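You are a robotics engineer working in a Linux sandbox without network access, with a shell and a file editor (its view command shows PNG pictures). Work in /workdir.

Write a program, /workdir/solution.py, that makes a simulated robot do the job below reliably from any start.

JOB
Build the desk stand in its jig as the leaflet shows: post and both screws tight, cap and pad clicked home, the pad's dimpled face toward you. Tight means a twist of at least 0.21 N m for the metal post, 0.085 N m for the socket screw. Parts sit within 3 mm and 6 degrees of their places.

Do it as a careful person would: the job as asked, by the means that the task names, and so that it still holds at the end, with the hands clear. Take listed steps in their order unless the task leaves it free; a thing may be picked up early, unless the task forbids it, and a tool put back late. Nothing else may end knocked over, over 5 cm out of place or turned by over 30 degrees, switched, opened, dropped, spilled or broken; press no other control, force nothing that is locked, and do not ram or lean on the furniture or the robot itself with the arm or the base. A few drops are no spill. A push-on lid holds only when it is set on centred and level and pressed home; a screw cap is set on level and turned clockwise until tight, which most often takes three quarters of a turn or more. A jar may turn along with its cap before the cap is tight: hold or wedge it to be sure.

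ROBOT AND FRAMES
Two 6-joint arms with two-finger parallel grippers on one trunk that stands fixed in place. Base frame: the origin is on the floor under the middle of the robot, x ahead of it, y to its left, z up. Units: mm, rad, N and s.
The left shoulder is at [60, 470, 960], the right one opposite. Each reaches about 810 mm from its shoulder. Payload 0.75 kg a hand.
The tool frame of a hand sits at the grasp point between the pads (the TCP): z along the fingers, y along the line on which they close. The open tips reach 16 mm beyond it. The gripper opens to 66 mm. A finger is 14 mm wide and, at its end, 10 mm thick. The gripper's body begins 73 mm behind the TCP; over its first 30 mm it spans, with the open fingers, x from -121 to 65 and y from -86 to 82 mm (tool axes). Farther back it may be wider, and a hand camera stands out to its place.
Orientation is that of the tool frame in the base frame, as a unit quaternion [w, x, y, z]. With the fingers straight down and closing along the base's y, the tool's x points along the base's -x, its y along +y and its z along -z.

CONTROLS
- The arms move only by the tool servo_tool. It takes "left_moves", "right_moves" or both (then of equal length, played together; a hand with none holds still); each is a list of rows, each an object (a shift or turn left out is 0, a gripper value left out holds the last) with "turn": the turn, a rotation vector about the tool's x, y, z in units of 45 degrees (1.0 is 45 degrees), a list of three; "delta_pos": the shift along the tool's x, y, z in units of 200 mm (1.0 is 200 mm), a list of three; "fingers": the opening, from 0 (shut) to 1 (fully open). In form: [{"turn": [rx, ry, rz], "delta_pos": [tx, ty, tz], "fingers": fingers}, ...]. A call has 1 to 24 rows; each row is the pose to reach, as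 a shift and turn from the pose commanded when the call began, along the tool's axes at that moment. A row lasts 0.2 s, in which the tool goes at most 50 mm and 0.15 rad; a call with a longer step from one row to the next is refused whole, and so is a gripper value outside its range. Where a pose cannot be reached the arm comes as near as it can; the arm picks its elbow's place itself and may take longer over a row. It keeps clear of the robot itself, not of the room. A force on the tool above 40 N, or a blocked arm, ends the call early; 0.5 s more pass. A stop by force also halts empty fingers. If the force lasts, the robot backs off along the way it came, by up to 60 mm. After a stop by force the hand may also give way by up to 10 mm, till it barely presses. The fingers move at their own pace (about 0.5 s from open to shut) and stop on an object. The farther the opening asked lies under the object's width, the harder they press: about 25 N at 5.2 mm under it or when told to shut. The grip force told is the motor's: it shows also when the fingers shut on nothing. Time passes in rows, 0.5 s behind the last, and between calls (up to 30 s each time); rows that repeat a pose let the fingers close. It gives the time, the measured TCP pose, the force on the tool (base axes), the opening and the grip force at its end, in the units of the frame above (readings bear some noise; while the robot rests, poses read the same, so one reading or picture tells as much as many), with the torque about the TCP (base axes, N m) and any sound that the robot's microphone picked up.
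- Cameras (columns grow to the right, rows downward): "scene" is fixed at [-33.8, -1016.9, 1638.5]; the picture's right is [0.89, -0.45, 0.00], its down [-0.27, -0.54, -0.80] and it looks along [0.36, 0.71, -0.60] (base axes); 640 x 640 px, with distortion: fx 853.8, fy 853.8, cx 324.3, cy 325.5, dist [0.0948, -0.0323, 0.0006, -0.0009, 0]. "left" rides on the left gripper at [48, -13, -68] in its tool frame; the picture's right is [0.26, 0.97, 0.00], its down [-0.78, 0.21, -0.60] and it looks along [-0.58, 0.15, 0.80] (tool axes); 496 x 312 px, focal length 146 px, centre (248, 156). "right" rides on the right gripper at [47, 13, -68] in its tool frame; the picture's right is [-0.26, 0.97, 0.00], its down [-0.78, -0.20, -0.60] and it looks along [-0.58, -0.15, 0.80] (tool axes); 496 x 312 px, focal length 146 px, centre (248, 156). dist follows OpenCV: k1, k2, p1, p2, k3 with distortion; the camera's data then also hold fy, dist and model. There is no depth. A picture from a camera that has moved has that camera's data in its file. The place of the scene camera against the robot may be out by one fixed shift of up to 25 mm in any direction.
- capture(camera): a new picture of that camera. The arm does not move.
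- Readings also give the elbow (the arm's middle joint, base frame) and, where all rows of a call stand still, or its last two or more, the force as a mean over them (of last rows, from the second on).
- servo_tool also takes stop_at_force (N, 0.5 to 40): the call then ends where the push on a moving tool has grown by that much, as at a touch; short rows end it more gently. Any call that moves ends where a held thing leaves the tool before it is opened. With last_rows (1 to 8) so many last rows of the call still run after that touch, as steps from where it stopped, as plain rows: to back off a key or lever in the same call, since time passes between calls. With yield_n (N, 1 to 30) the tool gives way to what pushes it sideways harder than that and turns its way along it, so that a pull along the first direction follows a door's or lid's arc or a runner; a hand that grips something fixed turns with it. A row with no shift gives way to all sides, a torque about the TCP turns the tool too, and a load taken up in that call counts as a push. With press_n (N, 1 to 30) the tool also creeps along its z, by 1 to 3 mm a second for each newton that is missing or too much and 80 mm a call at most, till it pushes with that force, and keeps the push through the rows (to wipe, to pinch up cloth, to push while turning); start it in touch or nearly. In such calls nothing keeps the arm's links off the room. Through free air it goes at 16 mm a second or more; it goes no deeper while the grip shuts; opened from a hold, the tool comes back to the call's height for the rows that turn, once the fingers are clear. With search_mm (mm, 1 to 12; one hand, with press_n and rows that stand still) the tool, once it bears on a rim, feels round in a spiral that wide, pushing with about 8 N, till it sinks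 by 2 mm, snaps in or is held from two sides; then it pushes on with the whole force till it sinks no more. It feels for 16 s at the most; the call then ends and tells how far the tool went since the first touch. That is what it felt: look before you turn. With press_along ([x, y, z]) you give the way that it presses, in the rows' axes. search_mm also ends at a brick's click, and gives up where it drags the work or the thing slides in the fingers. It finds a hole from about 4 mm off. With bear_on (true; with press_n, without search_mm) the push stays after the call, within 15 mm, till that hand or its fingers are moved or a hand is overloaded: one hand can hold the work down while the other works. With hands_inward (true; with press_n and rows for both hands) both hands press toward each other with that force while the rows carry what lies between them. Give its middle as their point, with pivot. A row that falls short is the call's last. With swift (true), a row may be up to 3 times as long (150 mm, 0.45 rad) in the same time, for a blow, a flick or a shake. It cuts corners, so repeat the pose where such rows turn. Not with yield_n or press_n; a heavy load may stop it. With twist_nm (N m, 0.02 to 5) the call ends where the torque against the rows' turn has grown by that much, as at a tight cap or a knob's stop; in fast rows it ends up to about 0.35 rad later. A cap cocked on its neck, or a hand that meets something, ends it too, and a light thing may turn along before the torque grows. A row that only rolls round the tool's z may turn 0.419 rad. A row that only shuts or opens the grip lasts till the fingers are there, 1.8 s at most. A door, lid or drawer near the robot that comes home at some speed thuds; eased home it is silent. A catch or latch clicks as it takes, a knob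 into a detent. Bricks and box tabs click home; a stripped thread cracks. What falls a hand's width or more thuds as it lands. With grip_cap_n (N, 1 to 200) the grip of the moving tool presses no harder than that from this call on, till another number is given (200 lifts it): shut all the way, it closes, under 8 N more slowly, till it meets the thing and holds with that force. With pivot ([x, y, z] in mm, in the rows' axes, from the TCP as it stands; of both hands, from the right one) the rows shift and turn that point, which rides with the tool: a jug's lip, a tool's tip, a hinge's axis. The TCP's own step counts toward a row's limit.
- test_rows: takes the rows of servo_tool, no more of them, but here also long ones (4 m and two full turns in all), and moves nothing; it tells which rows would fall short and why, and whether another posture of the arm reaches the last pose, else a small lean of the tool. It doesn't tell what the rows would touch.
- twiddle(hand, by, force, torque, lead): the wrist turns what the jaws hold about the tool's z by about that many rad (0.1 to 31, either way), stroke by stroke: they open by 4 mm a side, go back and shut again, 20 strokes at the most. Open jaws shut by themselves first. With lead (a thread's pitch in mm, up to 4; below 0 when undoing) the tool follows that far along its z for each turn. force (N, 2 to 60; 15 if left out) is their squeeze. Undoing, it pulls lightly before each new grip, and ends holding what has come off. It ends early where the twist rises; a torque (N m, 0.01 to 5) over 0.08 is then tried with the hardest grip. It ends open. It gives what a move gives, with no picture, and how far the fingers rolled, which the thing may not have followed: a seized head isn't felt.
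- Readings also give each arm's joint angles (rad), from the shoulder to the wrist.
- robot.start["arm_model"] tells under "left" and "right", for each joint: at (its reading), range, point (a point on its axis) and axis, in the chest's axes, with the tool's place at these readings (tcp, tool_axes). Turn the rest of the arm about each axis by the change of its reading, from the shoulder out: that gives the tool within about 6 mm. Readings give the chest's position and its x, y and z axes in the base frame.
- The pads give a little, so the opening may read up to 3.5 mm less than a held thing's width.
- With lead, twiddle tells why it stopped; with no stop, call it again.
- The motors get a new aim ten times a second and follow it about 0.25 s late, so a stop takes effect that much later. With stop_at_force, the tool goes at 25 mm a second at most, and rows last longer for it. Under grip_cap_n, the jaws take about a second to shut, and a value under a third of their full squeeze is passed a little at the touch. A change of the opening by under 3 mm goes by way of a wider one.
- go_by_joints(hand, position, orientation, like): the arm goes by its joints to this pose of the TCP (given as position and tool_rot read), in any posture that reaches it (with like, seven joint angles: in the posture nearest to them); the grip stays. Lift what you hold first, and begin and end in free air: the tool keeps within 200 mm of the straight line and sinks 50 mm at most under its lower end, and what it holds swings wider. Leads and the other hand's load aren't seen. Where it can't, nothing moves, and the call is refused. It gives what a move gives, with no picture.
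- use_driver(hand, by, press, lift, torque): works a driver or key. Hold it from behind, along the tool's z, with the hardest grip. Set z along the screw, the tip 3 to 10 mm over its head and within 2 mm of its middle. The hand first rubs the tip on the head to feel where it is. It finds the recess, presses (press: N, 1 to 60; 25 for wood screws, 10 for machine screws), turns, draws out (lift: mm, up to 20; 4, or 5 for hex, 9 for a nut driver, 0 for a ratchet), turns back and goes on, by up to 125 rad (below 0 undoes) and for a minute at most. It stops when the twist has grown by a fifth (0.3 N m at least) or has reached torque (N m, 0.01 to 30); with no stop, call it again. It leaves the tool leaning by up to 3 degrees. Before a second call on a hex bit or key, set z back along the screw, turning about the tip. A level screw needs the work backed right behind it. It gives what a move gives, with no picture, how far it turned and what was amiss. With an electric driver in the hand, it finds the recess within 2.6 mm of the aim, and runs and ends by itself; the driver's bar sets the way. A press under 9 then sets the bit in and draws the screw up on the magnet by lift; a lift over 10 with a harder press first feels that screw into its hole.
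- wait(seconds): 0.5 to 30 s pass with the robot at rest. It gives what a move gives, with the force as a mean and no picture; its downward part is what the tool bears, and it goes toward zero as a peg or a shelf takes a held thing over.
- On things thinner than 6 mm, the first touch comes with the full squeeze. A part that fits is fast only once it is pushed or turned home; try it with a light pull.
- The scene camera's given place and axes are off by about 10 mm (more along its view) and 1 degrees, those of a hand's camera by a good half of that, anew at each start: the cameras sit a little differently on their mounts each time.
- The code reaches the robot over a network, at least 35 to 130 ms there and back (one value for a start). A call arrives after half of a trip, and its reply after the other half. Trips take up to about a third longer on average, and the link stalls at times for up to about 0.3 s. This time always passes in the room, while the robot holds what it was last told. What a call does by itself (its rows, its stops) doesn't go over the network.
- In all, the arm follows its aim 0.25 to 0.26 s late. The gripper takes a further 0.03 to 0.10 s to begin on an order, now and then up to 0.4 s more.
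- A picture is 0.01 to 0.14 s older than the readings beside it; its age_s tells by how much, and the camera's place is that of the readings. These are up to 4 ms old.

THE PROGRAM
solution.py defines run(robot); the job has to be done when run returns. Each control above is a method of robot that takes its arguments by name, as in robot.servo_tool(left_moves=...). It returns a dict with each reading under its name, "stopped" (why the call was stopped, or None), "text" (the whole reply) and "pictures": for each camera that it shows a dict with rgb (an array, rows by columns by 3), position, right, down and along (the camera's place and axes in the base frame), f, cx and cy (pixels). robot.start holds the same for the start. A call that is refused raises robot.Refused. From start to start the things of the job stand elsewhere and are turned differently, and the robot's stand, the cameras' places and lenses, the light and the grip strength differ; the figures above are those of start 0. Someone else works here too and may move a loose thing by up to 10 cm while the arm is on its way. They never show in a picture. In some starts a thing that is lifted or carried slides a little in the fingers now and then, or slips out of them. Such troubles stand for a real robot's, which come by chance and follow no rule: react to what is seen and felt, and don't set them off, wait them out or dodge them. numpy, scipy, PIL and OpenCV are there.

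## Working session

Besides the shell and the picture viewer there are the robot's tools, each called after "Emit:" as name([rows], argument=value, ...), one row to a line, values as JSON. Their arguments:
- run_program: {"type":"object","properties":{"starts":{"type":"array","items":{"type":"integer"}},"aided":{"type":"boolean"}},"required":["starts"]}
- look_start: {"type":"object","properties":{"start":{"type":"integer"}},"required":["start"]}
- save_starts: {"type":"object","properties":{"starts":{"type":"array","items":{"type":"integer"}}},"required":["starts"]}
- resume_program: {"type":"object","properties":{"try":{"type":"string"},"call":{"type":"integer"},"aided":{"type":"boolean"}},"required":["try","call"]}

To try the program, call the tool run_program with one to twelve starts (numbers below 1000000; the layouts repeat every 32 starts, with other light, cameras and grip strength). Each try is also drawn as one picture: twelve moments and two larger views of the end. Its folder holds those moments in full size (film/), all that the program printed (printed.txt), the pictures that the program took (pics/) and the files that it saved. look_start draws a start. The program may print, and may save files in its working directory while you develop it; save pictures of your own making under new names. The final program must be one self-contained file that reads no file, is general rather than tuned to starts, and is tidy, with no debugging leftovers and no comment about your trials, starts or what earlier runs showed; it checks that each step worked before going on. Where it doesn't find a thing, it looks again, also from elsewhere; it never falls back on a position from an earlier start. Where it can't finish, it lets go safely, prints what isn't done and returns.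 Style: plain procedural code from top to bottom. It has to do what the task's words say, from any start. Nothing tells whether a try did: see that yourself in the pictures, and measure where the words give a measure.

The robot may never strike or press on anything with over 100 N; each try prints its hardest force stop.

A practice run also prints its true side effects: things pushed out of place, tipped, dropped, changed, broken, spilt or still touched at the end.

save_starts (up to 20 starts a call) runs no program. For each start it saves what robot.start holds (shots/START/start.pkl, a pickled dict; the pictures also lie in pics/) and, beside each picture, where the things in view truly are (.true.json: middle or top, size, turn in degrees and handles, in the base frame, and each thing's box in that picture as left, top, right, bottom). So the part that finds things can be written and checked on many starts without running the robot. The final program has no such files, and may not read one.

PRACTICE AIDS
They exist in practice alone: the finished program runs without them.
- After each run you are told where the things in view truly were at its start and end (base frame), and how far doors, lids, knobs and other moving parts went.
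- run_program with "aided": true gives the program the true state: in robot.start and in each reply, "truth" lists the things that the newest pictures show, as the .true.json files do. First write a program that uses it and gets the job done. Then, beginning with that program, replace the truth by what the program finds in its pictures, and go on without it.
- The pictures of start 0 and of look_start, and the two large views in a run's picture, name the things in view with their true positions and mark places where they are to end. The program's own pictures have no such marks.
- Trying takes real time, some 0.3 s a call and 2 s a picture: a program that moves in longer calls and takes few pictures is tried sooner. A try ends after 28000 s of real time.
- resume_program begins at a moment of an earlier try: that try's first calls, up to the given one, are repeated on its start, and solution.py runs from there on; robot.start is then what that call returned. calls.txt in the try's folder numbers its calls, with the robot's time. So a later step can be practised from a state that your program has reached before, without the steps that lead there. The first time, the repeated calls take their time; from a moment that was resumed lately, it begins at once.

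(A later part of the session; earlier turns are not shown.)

Emit:
run_program(starts=[166,167,169,171,185,187,188,189,190,195], aided=false)

```text
start 166: the program ran to its end; ended at 2185 s after 1686 calls; force stops 0; side effects: none; picture: runs/059_start166/film.png
truly, at the start (base frame, mm): foot plate middle [386.0, 150.0, 776.0], turned 108.0 degrees; steel weight middle [515.0, 225.0, 769.0], turned -90.0 degrees; steel weight middle [515.0, 130.0, 769.0], turned -90.0 degrees; base dome middle [396.0, 295.0, 766.0], turned -10.0 degrees; grip sleeve middle [634.0, 235.0, 790.0], turned 101.0 degrees; arm collar middle [385.0, -343.0, 765.0], turned 3.0 degrees; swivel arm middle [403.0, -501.0, 766.0], turned 9.0 degrees; pad holder middle [535.0, -287.0, 766.0], turned 94.0 degrees; nylon washer middle [545.0, 58.0, 767.0], turned -88.0 degrees; brass cup washer middle [547.0, -28.0, 769.0], turned -88.0 degrees; nylon washer middle [546.0, 15.0, 767.0], turned -88.0 degrees; brass cup washer middle [548.0, -71.0, 769.0], turned -88.0 degrees; metal post middle [641.0, 171.0, 805.0], turned -132.0 degrees; post cap middle [336.0, -417.0, 757.0], turned 24.0 degrees; sample charging pad middle [601.0, -436.0, 820.0], turned -85.0 degrees; socket screw middle [533.0, -233.0, 759.0], turned 78.0 degrees
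truly, at the end (base frame, mm): foot plate middle [410.0, -45.0, 784.0], turned -90.0 degrees; base dome middle [415.0, -45.0, 778.0], turned -41.0 degrees; grip sleeve middle [416.0, -45.0, 835.0], turned 58.0 degrees; arm collar middle [415.0, -66.0, 892.0], turned -91.0 degrees; swivel arm middle [415.0, -139.0, 908.0], turned -90.0 degrees; pad holder middle [415.0, -200.0, 924.0], turned -91.0 degrees; nylon washer middle [415.0, -95.0, 890.0], turned -114.0 degrees; brass cup washer middle [415.0, -95.0, 908.0], turned 142.0 degrees; nylon washer middle [415.0, -184.0, 907.0], turned -102.0 degrees; brass cup washer middle [415.0, -184.0, 925.0], turned 34.0 degrees; metal post middle [416.0, -45.0, 850.0], turned -160.0 degrees; post cap middle [416.0, -45.0, 905.0], turned 59.0 degrees; sample charging pad middle [415.0, -217.0, 981.0], turned -90.0 degrees; socket screw middle [415.0, -95.0, 908.0], turned -32.0 degrees; socket screw middle [415.0, -184.0, 925.0], turned -46.0 degrees; bottom shell middle [385.0, -609.0, 771.0], turned 0.0 degrees

start 167: the program ran to its end; ended at 1869 s after 1547 calls; force stops 0; side effects: none; picture: runs/059_start167/film.png
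truly, at the start (base frame, mm): foot plate middle [389.0, 122.0, 776.0], turned -66.0 degrees; steel weight middle [515.0, 225.0, 769.0], turned -90.0 degrees; steel weight middle [515.0, 130.0, 769.0], turned -90.0 degrees; base dome middle [393.0, 259.0, 766.0], turned 74.0 degrees; grip sleeve middle [678.0, 235.0, 790.0], turned 163.0 degrees; arm collar middle [365.0, -419.0, 765.0], turned 81.0 degrees; swivel arm middle [432.0, -322.0, 766.0], turned -82.0 degrees; pad holder middle [563.0, -254.0, 766.0], turned -105.0 degrees; nylon washer middle [546.0, 36.0, 767.0], turned -89.0 degrees; brass cup washer middle [547.0, -50.0, 769.0], turned -89.0 degrees; nylon washer middle [546.0, -7.0, 767.0], turned -89.0 degrees; brass cup washer middle [548.0, -93.0, 769.0], turned -89.0 degrees; metal post middle [605.0, 235.0, 805.0], turned 22.0 degrees; post cap middle [371.0, -295.0, 757.0], turned 18.0 degrees; sample charging pad middle [579.0, -420.0, 820.0], turned -87.0 degrees; socket screw middle [472.0, -4.0, 767.0], turned 137.0 degrees
truly, at the end (base frame, mm): foot plate middle [409.0, -45.0, 784.0], turned -90.0 degrees; base dome middle [416.0, -45.0, 778.0], turned 44.0 degrees; grip sleeve middle [415.0, -45.0, 835.0], turned 121.0 degrees; arm collar middle [416.0, -66.0, 892.0], turned -90.0 degrees; swivel arm middle [415.0, -140.0, 908.0], turned -90.0 degrees; pad holder middle [415.0, -201.0, 924.0], turned -91.0 degrees; nylon washer middle [416.0, -96.0, 890.0], turned -104.0 degrees; brass cup washer middle [415.0, -96.0, 908.0], turned 155.0 degrees; brass cup washer middle [415.0, -184.0, 925.0], turned -63.0 degrees; post cap middle [415.0, -45.0, 905.0], turned 52.0 degrees; sample charging pad middle [415.0, -218.0, 981.0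], turned -90.0 degrees; socket screw middle [415.0, -184.0, 925.0], turned 179.0 degrees; socket screw middle [416.0, -95.0, 908.0], turned 67.0 degrees; bottom shell middle [385.0, -609.0, 771.0], turned 0.0 degrees; blue test lead middle [426.0, 470.0, 752.0]; green test lead middle [426.0, 382.0, 752.0]

start 169: the program ran to its end; ended at 1025 s after 716 calls; force stops 1, the hardest at 49 N; side effects: none; picture: runs/059_start169/film.png
truly, at the start (base frame, mm): foot plate middle [364.0, 118.0, 776.0], turned 141.0 degrees; steel weight middle [502.0, 241.0, 769.0], turned -78.0 degrees; steel weight middle [522.0, 149.0, 769.0], turned -78.0 degrees; base dome middle [375.0, 268.0, 766.0], turned -155.0 degrees; grip sleeve middle [647.0, 176.0, 790.0], turned -55.0 degrees; arm collar middle [362.0, -392.0, 765.0], turned -29.0 degrees; swivel arm middle [701.0, -393.0, 766.0], turned -36.0 degrees; pad holder middle [351.0, -502.0, 766.0], turned -59.0 degrees; nylon washer middle [520.0, 55.0, 767.0], turned -90.0 degrees; brass cup washer middle [520.0, -31.0, 769.0], turned -90.0 degrees; nylon washer middle [520.0, 12.0, 767.0], turned -90.0 degrees; brass cup washer middle [520.0, -74.0, 769.0], turned -90.0 degrees; metal post middle [451.0, -50.0, 805.0], turned -148.0 degrees; post cap middle [537.0, -246.0, 757.0], turned -39.0 degrees; sample charging pad middle [524.0, -402.0, 820.0], turned -93.0 degrees; socket screw middle [468.0, -229.0, 759.0], turned -129.0 degrees
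truly, at the end (base frame, mm): foot plate middle [359.0, -44.0, 784.0], turned -90.0 degrees; base dome middle [365.0, -44.0, 778.0], turned 174.0 degrees; grip sleeve middle [365.0, -44.0, 835.0], turned -98.0 degrees; arm collar middle [366.0, -66.0, 892.0], turned -89.0 degrees; swivel arm middle [701.0, -393.0, 766.0], turned -36.0 degrees; pad holder middle [351.0, -502.0, 766.0], turned -59.0 degrees; nylon washer middle [366.0, -95.0, 890.0], turned -105.0 degrees; brass cup washer middle [520.0, -31.0, 769.0], turned -90.0 degrees; nylon washer middle [520.0, 12.0, 767.0], turned -90.0 degrees; brass cup washer middle [520.0, -74.0, 769.0], turned -90.0 degrees; post cap middle [365.0, -44.0, 905.0], turned -68.0 degrees; sample charging pad middle [521.0, -403.0, 820.0], turned -94.0 degrees; socket screw middle [468.0, -229.0, 759.0], turned -129.0 degrees; socket screw middle [466.0, -182.0, 759.0], turned -108.0 degrees; blue test lead middle [376.0, 470.0, 752.0]; bottom shell middle [335.0, -609.0, 771.0], turned 0.0 degrees
Trouble at 1009 s: an arm was stopped
Trouble at 1014 s: no grip reaches the arm
Trouble at 1017 s: no grip reaches the arm
Trouble at 1017 s: no grip reaches the arm
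Trouble at 1017 s: no grip reaches the arm
Trouble at 1017 s: no grip reaches the arm
Trouble at 1017 s: no grip reaches the arm
Trouble at 1017 s: no grip reaches the arm
Not done: arm, cup1, nylon2, screw1, holder, cup2, screw2, pad

start 171: the program ran to its end; ended at 2322 s after 1811 calls; force stops 0; side effects: none; picture: runs/059_start171/film.png
truly, at the start (base frame, mm): foot plate middle [414.0, 86.0, 776.0], turned -79.0 degrees; steel weight middle [584.0, 234.0, 769.0], turned -91.0 degrees; steel weight middle [582.0, 139.0, 769.0], turned -91.0 degrees; base dome middle [384.0, 263.0, 766.0], turned -55.0 degrees; grip sleeve middle [501.0, 237.0, 790.0], turned -37.0 degrees; arm collar middle [359.0, -339.0, 765.0], turned 124.0 degrees; swivel arm middle [459.0, -369.0, 766.0], turned -88.0 degrees; pad holder middle [536.0, -269.0, 766.0], turned 27.0 degrees; nylon washer middle [531.0, 25.0, 767.0], turned -81.0 degrees; brass cup washer middle [544.0, -60.0, 769.0], turned -81.0 degrees; nylon washer middle [538.0, -18.0, 767.0], turned -81.0 degrees; brass cup washer middle [551.0, -103.0, 769.0], turned -81.0 degrees; metal post middle [664.0, 143.0, 805.0], turned -6.0 degrees; post cap middle [452.0, -471.0, 757.0], turned -126.0 degrees; sample charging pad middle [638.0, -430.0, 820.0], turned -92.0 degrees; socket screw middle [619.0, -153.0, 759.0], turned 72.0 degrees
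truly, at the end (base frame, mm): foot plate middle [409.0, -44.0, 784.0], turned -90.0 degrees; base dome middle [415.0, -44.0, 778.0], turned -84.0 degrees; grip sleeve middle [415.0, -44.0, 835.0], turned 17.0 degrees; arm collar middle [416.0, -64.0, 892.0], turned -89.0 degrees; swivel arm middle [416.0, -138.0, 908.0], turned -90.0 degrees; pad holder middle [415.0, -198.0, 924.0], turned -90.0 degrees; nylon washer middle [416.0, -93.0, 890.0], turned -110.0 degrees; nylon washer middle [415.0, -182.0, 907.0], turned 131.0 degrees; post cap middle [415.0, -44.0, 905.0], turned -73.0 degrees; sample charging pad middle [415.0, -215.0, 981.0], turned -91.0 degrees; socket screw middle [415.0, -182.0, 925.0], turned 75.0 degrees; socket screw middle [416.0, -94.0, 908.0], turned -49.0 degrees; bottom shell middle [385.0, -609.0, 771.0], turned 0.0 degrees; bottom shell middle [485.0, -609.0, 771.0], turned 0.0 degrees; shell board middle [485.0, -603.0, 758.0], turned -90.0 degrees; hex key middle [576.0, -411.0, 770.0], turned -91.0 degrees
Trouble at 243 s: the fingers missed the weight1

start 185: the program ran to its end; ended at 2764 s after 1862 calls; force stops 0; side effects: none; picture: runs/059_start185/film.png
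truly, at the start (base frame, mm): foot plate middle [306.0, 37.0, 776.0], turned -14.0 degrees; steel weight middle [453.0, 211.0, 769.0], turned -108.0 degrees; steel weight middle [423.0, 121.0, 769.0], turned -108.0 degrees; base dome middle [316.0, 227.0, 766.0], turned 91.0 degrees; grip sleeve middle [453.0, 17.0, 790.0], turned 85.0 degrees; arm collar middle [302.0, -321.0, 765.0], turned 120.0 degrees; swivel arm middle [522.0, -259.0, 766.0], turned 176.0 degrees; pad holder middle [306.0, -475.0, 766.0], turned -36.0 degrees; nylon washer middle [539.0, 20.0, 767.0], turned -89.0 degrees; brass cup washer middle [540.0, -66.0, 769.0], turned -89.0 degrees; nylon washer middle [539.0, -23.0, 767.0], turned -89.0 degrees; brass cup washer middle [541.0, -109.0, 769.0], turned -89.0 degrees; metal post middle [632.0, 240.0, 805.0], turned 169.0 degrees; post cap middle [314.0, -410.0, 757.0], turned -14.0 degrees; sample charging pad middle [521.0, -401.0, 820.0], turned -75.0 degrees; socket screw middle [390.0, -203.0, 767.0], turned -99.0 degrees
truly, at the end (base frame, mm): foot plate middle [360.0, -95.0, 784.0], turned -90.0 degrees; base dome middle [365.0, -95.0, 778.0], turned 74.0 degrees; grip sleeve middle [365.0, -96.0, 835.0], turned 86.0 degrees; arm collar middle [365.0, -116.0, 892.0], turned -91.0 degrees; swivel arm middle [365.0, -190.0, 908.0], turned -89.0 degrees; pad holder middle [365.0, -252.0, 924.0], turned -91.0 degrees; brass cup washer middle [364.0, -146.0, 908.0], turned 99.0 degrees; brass cup washer middle [366.0, -235.0, 925.0], turned -61.0 degrees; post cap middle [366.0, -95.0, 905.0], turned 36.0 degrees; sample charging pad middle [521.0, -401.0, 820.0], turned -75.0 degrees; socket screw middle [365.0, -146.0,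 908.0], turned 12.0 degrees; socket screw middle [368.0, -236.0, 932.0], turned -10.0 degrees; purple test lead middle [376.0, 508.0, 752.0]; blue test lead middle [376.0, 420.0, 752.0]; hex key middle [457.0, -401.0, 770.0], turned -75.0 degrees; bottom shell middle [335.0, -659.0, 771.0], turned 0.0 degrees
Trouble at 259 s: the weight1 slipped out
Trouble at 445 s: the dome slipped out
Trouble at 1814 s: the screw2 is not on its seat
Trouble at 2122 s: the screw2 is not to be seen
Trouble at 2452 s: the screw2 is not to be seen
Trouble at 2756 s: the screw2 is not to be seen
Not done: screw2, pad

start 187: the program ran to its end; ended at 2082 s after 1618 calls; force stops 0; side effects: none; picture: runs/059_start187/film.png
truly, at the start (base frame, mm): foot plate middle [333.0, 50.0, 776.0], turned -68.0 degrees; steel weight middle [465.0, 175.0, 769.0], turned -90.0 degrees; steel weight middle [465.0, 80.0, 769.0], turned -90.0 degrees; base dome middle [317.0, 218.0, 766.0], turned -171.0 degrees; grip sleeve middle [573.0, 87.0, 790.0], turned -140.0 degrees; arm collar middle [533.0, -292.0, 765.0], turned 178.0 degrees; swivel arm middle [388.0, -435.0, 766.0], turned -93.0 degrees; pad holder middle [324.0, -558.0, 766.0], turned -26.0 degrees; nylon washer middle [517.0, -8.0, 767.0], turned -91.0 degrees; brass cup washer middle [516.0, -94.0, 769.0], turned -91.0 degrees; nylon washer middle [516.0, -51.0, 767.0], turned -91.0 degrees; brass cup washer middle [515.0, -137.0, 769.0], turned -91.0 degrees; metal post middle [556.0, 205.0, 805.0], turned 86.0 degrees; post cap middle [304.0, -439.0, 757.0], turned 2.0 degrees; sample charging pad middle [528.0, -464.0, 820.0], turned -89.0 degrees; socket screw middle [411.0, -331.0, 759.0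], turned 25.0 degrees
truly, at the end (base frame, mm): foot plate middle [359.0, -95.0, 784.0], turned -90.0 degrees; base dome middle [365.0, -95.0, 778.0], turned 173.0 degrees; grip sleeve middle [365.0, -95.0, 835.0], turned -168.0 degrees; arm collar middle [366.0, -116.0, 892.0], turned -89.0 degrees; swivel arm middle [366.0, -189.0, 908.0], turned -90.0 degrees; pad holder middle [365.0, -251.0, 924.0], turned -90.0 degrees; brass cup washer middle [365.0, -145.0, 908.0], turned -71.0 degrees; brass cup washer middle [365.0, -233.0, 925.0], turned -142.0 degrees; post cap middle [365.0, -95.0, 904.0], turned 60.0 degrees; sample charging pad middle [365.0, -267.0, 981.0], turned -90.0 degrees; socket screw middle [366.0, -145.0, 908.0], turned 36.0 degrees; socket screw middle [365.0, -234.0, 925.0], turned -83.0 degrees; purple test lead middle [376.0, 508.0, 752.0]; blue test lead middle [376.0, 420.0, 752.0]; hex key middle [465.0, -448.0, 770.0], turned -89.0 degrees; bottom shell middle [335.0, -659.0, 771.0], turned 0.0 degrees

start 188: the program ran to its end; ended at 1729 s after 1357 calls; force stops 0; side effects: none; picture: runs/059_start188/film.png
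truly, at the start (base frame, mm): foot plate middle [338.0, 48.0, 776.0], turned 16.0 degrees; steel weight middle [476.0, 179.0, 769.0], turned -101.0 degrees; steel weight middle [458.0, 86.0, 769.0], turned -101.0 degrees; base dome middle [338.0, 205.0, 766.0], turned -115.0 degrees; grip sleeve middle [606.0, 219.0, 790.0], turned 107.0 degrees; arm collar middle [319.0, -376.0, 765.0], turned -63.0 degrees; swivel arm middle [396.0, -409.0, 766.0], turned -93.0 degrees; pad holder middle [550.0, -543.0, 766.0], turned -3.0 degrees; nylon washer middle [487.0, -15.0, 767.0], turned -87.0 degrees; brass cup washer middle [491.0, -101.0, 769.0], turned -87.0 degrees; nylon washer middle [489.0, -58.0, 767.0], turned -87.0 degrees; brass cup washer middle [493.0, -144.0, 769.0], turned -87.0 degrees; metal post middle [617.0, 126.0, 805.0], turned -114.0 degrees; post cap middle [628.0, -494.0, 757.0], turned -124.0 degrees; sample charging pad middle [538.0, -399.0, 820.0], turned -100.0 degrees; socket screw middle [560.0, -245.0, 759.0], turned 15.0 degrees
truly, at the end (base frame, mm): foot plate middle [359.0, -95.0, 784.0], turned -90.0 degrees; base dome middle [366.0, -95.0, 778.0], turned -144.0 degrees; grip sleeve middle [366.0, -95.0, 835.0], turned 50.0 degrees; arm collar middle [366.0, -116.0, 892.0], turned -90.0 degrees; swivel arm middle [365.0, -190.0, 908.0], turned -91.0 degrees; pad holder middle [365.0, -251.0, 924.0], turned -90.0 degrees; nylon washer middle [366.0, -145.0, 890.0], turned -70.0 degrees; brass cup washer middle [365.0, -145.0, 908.0], turned -94.0 degrees; nylon washer middle [365.0, -234.0, 907.0], turned -76.0 degrees; brass cup washer middle [364.0, -234.0, 925.0], turned -50.0 degrees; metal post middle [366.0, -95.0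, 850.0], turned -163.0 degrees; post cap middle [366.0, -95.0, 905.0], turned -60.0 degrees; sample charging pad middle [365.0, -268.0, 981.0], turned -89.0 degrees; socket screw middle [365.0, -234.0, 925.0], turned -179.0 degrees; purple test lead middle [376.0, 508.0, 752.0]; blue test lead middle [376.0, 420.0, 752.0]

start 189: the program ran to its end; ended at 1839 s after 1437 calls; force stops 0; side effects: none; picture: runs/059_start189/film.png
truly, at the start (base frame, mm): foot plate middle [354.0, 167.0, 776.0], turned 102.0 degrees; steel weight middle [465.0, 275.0, 769.0], turned -90.0 degrees; steel weight middle [465.0, 180.0, 769.0], turned -90.0 degrees; base dome middle [332.0, 303.0, 766.0], turned -149.0 degrees; grip sleeve middle [648.0, 337.0, 790.0], turned -121.0 degrees; arm collar middle [453.0, -67.0, 765.0], turned -113.0 degrees; swivel arm middle [646.0, -427.0, 766.0], turned 71.0 degrees; pad holder middle [320.0, -247.0, 766.0], turned -179.0 degrees; nylon washer middle [535.0, 65.0, 767.0], turned -88.0 degrees; brass cup washer middle [538.0, -21.0, 769.0], turned -88.0 degrees; brass cup washer middle [539.0, -64.0, 769.0], turned -88.0 degrees; metal post middle [534.0, 267.0, 805.0], turned 165.0 degrees; post cap middle [307.0, -429.0, 757.0], turned -18.0 degrees; sample charging pad middle [495.0, -353.0, 820.0], turned -124.0 degrees; socket screw middle [514.0, 121.0, 759.0], turned -31.0 degrees; socket screw middle [335.0, -362.0, 759.0], turned -58.0 degrees
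truly, at the end (base frame, mm): foot plate middle [359.0, 5.0, 784.0], turned -90.0 degrees; base dome middle [365.0, 5.0, 778.0], turned -165.0 degrees; grip sleeve middle [365.0, 4.0, 835.0], turned 165.0 degrees; arm collar middle [365.0, -16.0, 892.0], turned -90.0 degrees; swivel arm middle [365.0, -90.0, 908.0], turned -90.0 degrees; pad holder middle [365.0, -151.0, 924.0], turned -90.0 degrees; nylon washer middle [366.0, -46.0, 890.0], turned -108.0 degrees; brass cup washer middle [365.0, -45.0, 908.0], turned -73.0 degrees; brass cup washer middle [365.0, -134.0, 925.0], turned -63.0 degrees; post cap middle [365.0, 5.0, 905.0], turned 30.0 degrees; sample charging pad middle [365.0, -168.0, 981.0], turned -90.0 degrees; socket screw middle [366.0, -46.0, 908.0], turned -68.0 degrees; bottom shell middle [335.0, -559.0, 771.0], turned 0.0 degrees; green test lead middle [376.0, 432.0, 752.0]; blue test lead middle [376.0, 520.0, 752.0]; bottom shell middle [435.0, -559.0, 771.0], turned 0.0 degrees

start 190: the program ran to its end; ended at 1986 s after 1548 calls; force stops 0; side effects: none; picture: runs/059_start190/film.png
truly, at the start (base frame, mm): foot plate middle [396.0, 128.0, 776.0], turned 50.0 degrees; steel weight middle [515.0, 225.0, 769.0], turned -90.0 degrees; steel weight middle [515.0, 130.0, 769.0], turned -90.0 degrees; base dome middle [390.0, 301.0, 766.0], turned -178.0 degrees; grip sleeve middle [629.0, 277.0, 790.0], turned -164.0 degrees; arm collar middle [407.0, -370.0, 765.0], turned 45.0 degrees; swivel arm middle [545.0, -231.0, 766.0], turned 22.0 degrees; pad holder middle [748.0, -332.0, 766.0], turned 98.0 degrees; nylon washer middle [570.0, 55.0, 767.0], turned -90.0 degrees; brass cup washer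 middle [570.0, -31.0, 769.0], turned -90.0 degrees; nylon washer middle [570.0, 12.0, 767.0], turned -90.0 degrees; brass cup washer middle [570.0, -74.0, 769.0], turned -90.0 degrees; metal post middle [544.0, 304.0, 805.0], turned 124.0 degrees; post cap middle [344.0, -500.0, 757.0], turned 151.0 degrees; sample charging pad middle [598.0, -393.0, 820.0], turned -91.0 degrees; socket screw middle [481.0, 24.0, 759.0], turned 128.0 degrees
truly, at the end (base frame, mm): foot plate middle [409.0, -45.0, 784.0], turned -90.0 degrees; base dome middle [415.0, -45.0, 778.0], turned 152.0 degrees; grip sleeve middle [415.0, -45.0, 835.0], turned 138.0 degrees; arm collar middle [415.0, -66.0, 892.0], turned -90.0 degrees; swivel arm middle [415.0, -140.0, 908.0], turned -91.0 degrees; pad holder middle [415.0, -201.0, 924.0], turned -90.0 degrees; nylon washer middle [416.0, -95.0, 890.0], turned -99.0 degrees; brass cup washer middle [415.0, -96.0, 908.0], turned 158.0 degrees; brass cup washer middle [415.0, -184.0, 925.0], turned 120.0 degrees; metal post middle [415.0, -45.0, 850.0], turned 65.0 degrees; post cap middle [415.0, -45.0, 905.0], turned -161.0 degrees; sample charging pad middle [415.0, -217.0, 981.0], turned -90.0 degrees; socket screw middle [415.0, -184.0, 925.0], turned -119.0 degrees; socket screw middle [415.0, -95.0, 908.0], turned -111.0 degrees; bottom shell middle [385.0, -609.0, 771.0], turned 0.0 degrees; purple test lead middle [426.0, 558.0, 752.0]

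start 195: the program ran to its end; ended at 1058 s after 474 calls; force stops 0; side effects: none; picture: runs/059_start195/film.png
truly, at the start (base frame, mm): foot plate middle [317.0, 70.0, 776.0], turned -61.0 degrees; steel weight middle [478.0, 196.0, 769.0], turned -88.0 degrees; steel weight middle [481.0, 101.0, 769.0], turned -88.0 degrees; base dome middle [362.0, 226.0, 766.0], turned 138.0 degrees; grip sleeve middle [666.0, 180.0, 790.0], turned -136.0 degrees; arm collar middle [296.0, -354.0, 765.0], turned -107.0 degrees; swivel arm middle [279.0, -94.0, 766.0], turned 77.0 degrees; pad holder middle [324.0, -482.0, 766.0], turned -161.0 degrees; nylon washer middle [543.0, -61.0, 767.0], turned -95.0 degrees; brass cup washer middle [535.0, -147.0, 769.0], turned -95.0 degrees; nylon washer middle [539.0, -104.0, 767.0], turned -95.0 degrees; brass cup washer middle [531.0, -189.0, 769.0], turned -95.0 degrees; metal post middle [561.0, 263.0, 805.0], turned 8.0 degrees; post cap middle [394.0, -341.0, 757.0], turned -92.0 degrees; sample charging pad middle [551.0, -434.0, 820.0], turned -89.0 degrees; socket screw middle [566.0, 106.0, 759.0], turned -64.0 degrees
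truly, at the end (base frame, mm): foot plate middle [359.0, -95.0, 784.0], turned -90.0 degrees; steel weight middle [467.0, 172.0, 768.0], turned -86.0 degrees; steel weight middle [481.0, 102.0, 769.0], turned -88.0 degrees; base dome middle [362.0, 226.0, 766.0], turned 138.0 degrees; grip sleeve middle [666.0, 180.0, 790.0], turned -136.0 degrees; arm collar middle [296.0, -354.0, 765.0], turned -107.0 degrees; swivel arm middle [279.0, -94.0, 766.0], turned 77.0 degrees; pad holder middle [324.0, -482.0, 766.0], turned -161.0 degrees; nylon washer middle [543.0, -61.0, 767.0], turned -95.0 degrees; brass cup washer middle [535.0, -147.0, 769.0], turned -95.0 degrees; nylon washer middle [539.0, -104.0, 767.0], turned -95.0 degrees; metal post middle [561.0, 263.0, 805.0], turned 8.0 degrees; post cap middle [394.0, -341.0, 757.0], turned -92.0 degrees; sample charging pad middle [551.0, -434.0, 820.0], turned -89.0 degrees; socket screw middle [566.0, 106.0, 759.0], turned -64.0 degrees; socket screw middle [458.0, -55.0, 759.0], turned -167.0 degrees
Trouble at 218 s: the weight1 slipped out
Trouble at 495 s: the weight1 is not to be seen
Trouble at 770 s: the weight1 is not to be seen
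Trouble at 1053 s: the weight1 is not to be seen
Not done: weight1, weight2, dome, post, sleeve, collar, cap, nylon1, arm, cup1, nylon2, screw1, holder, cup2, screw2, pad
```

```bash
cd /workdir; cmp solution.py runs/059_start166/solution.py && echo "solution.py is the file that was tried"
```

```text
solution.py is the file that was tried
```

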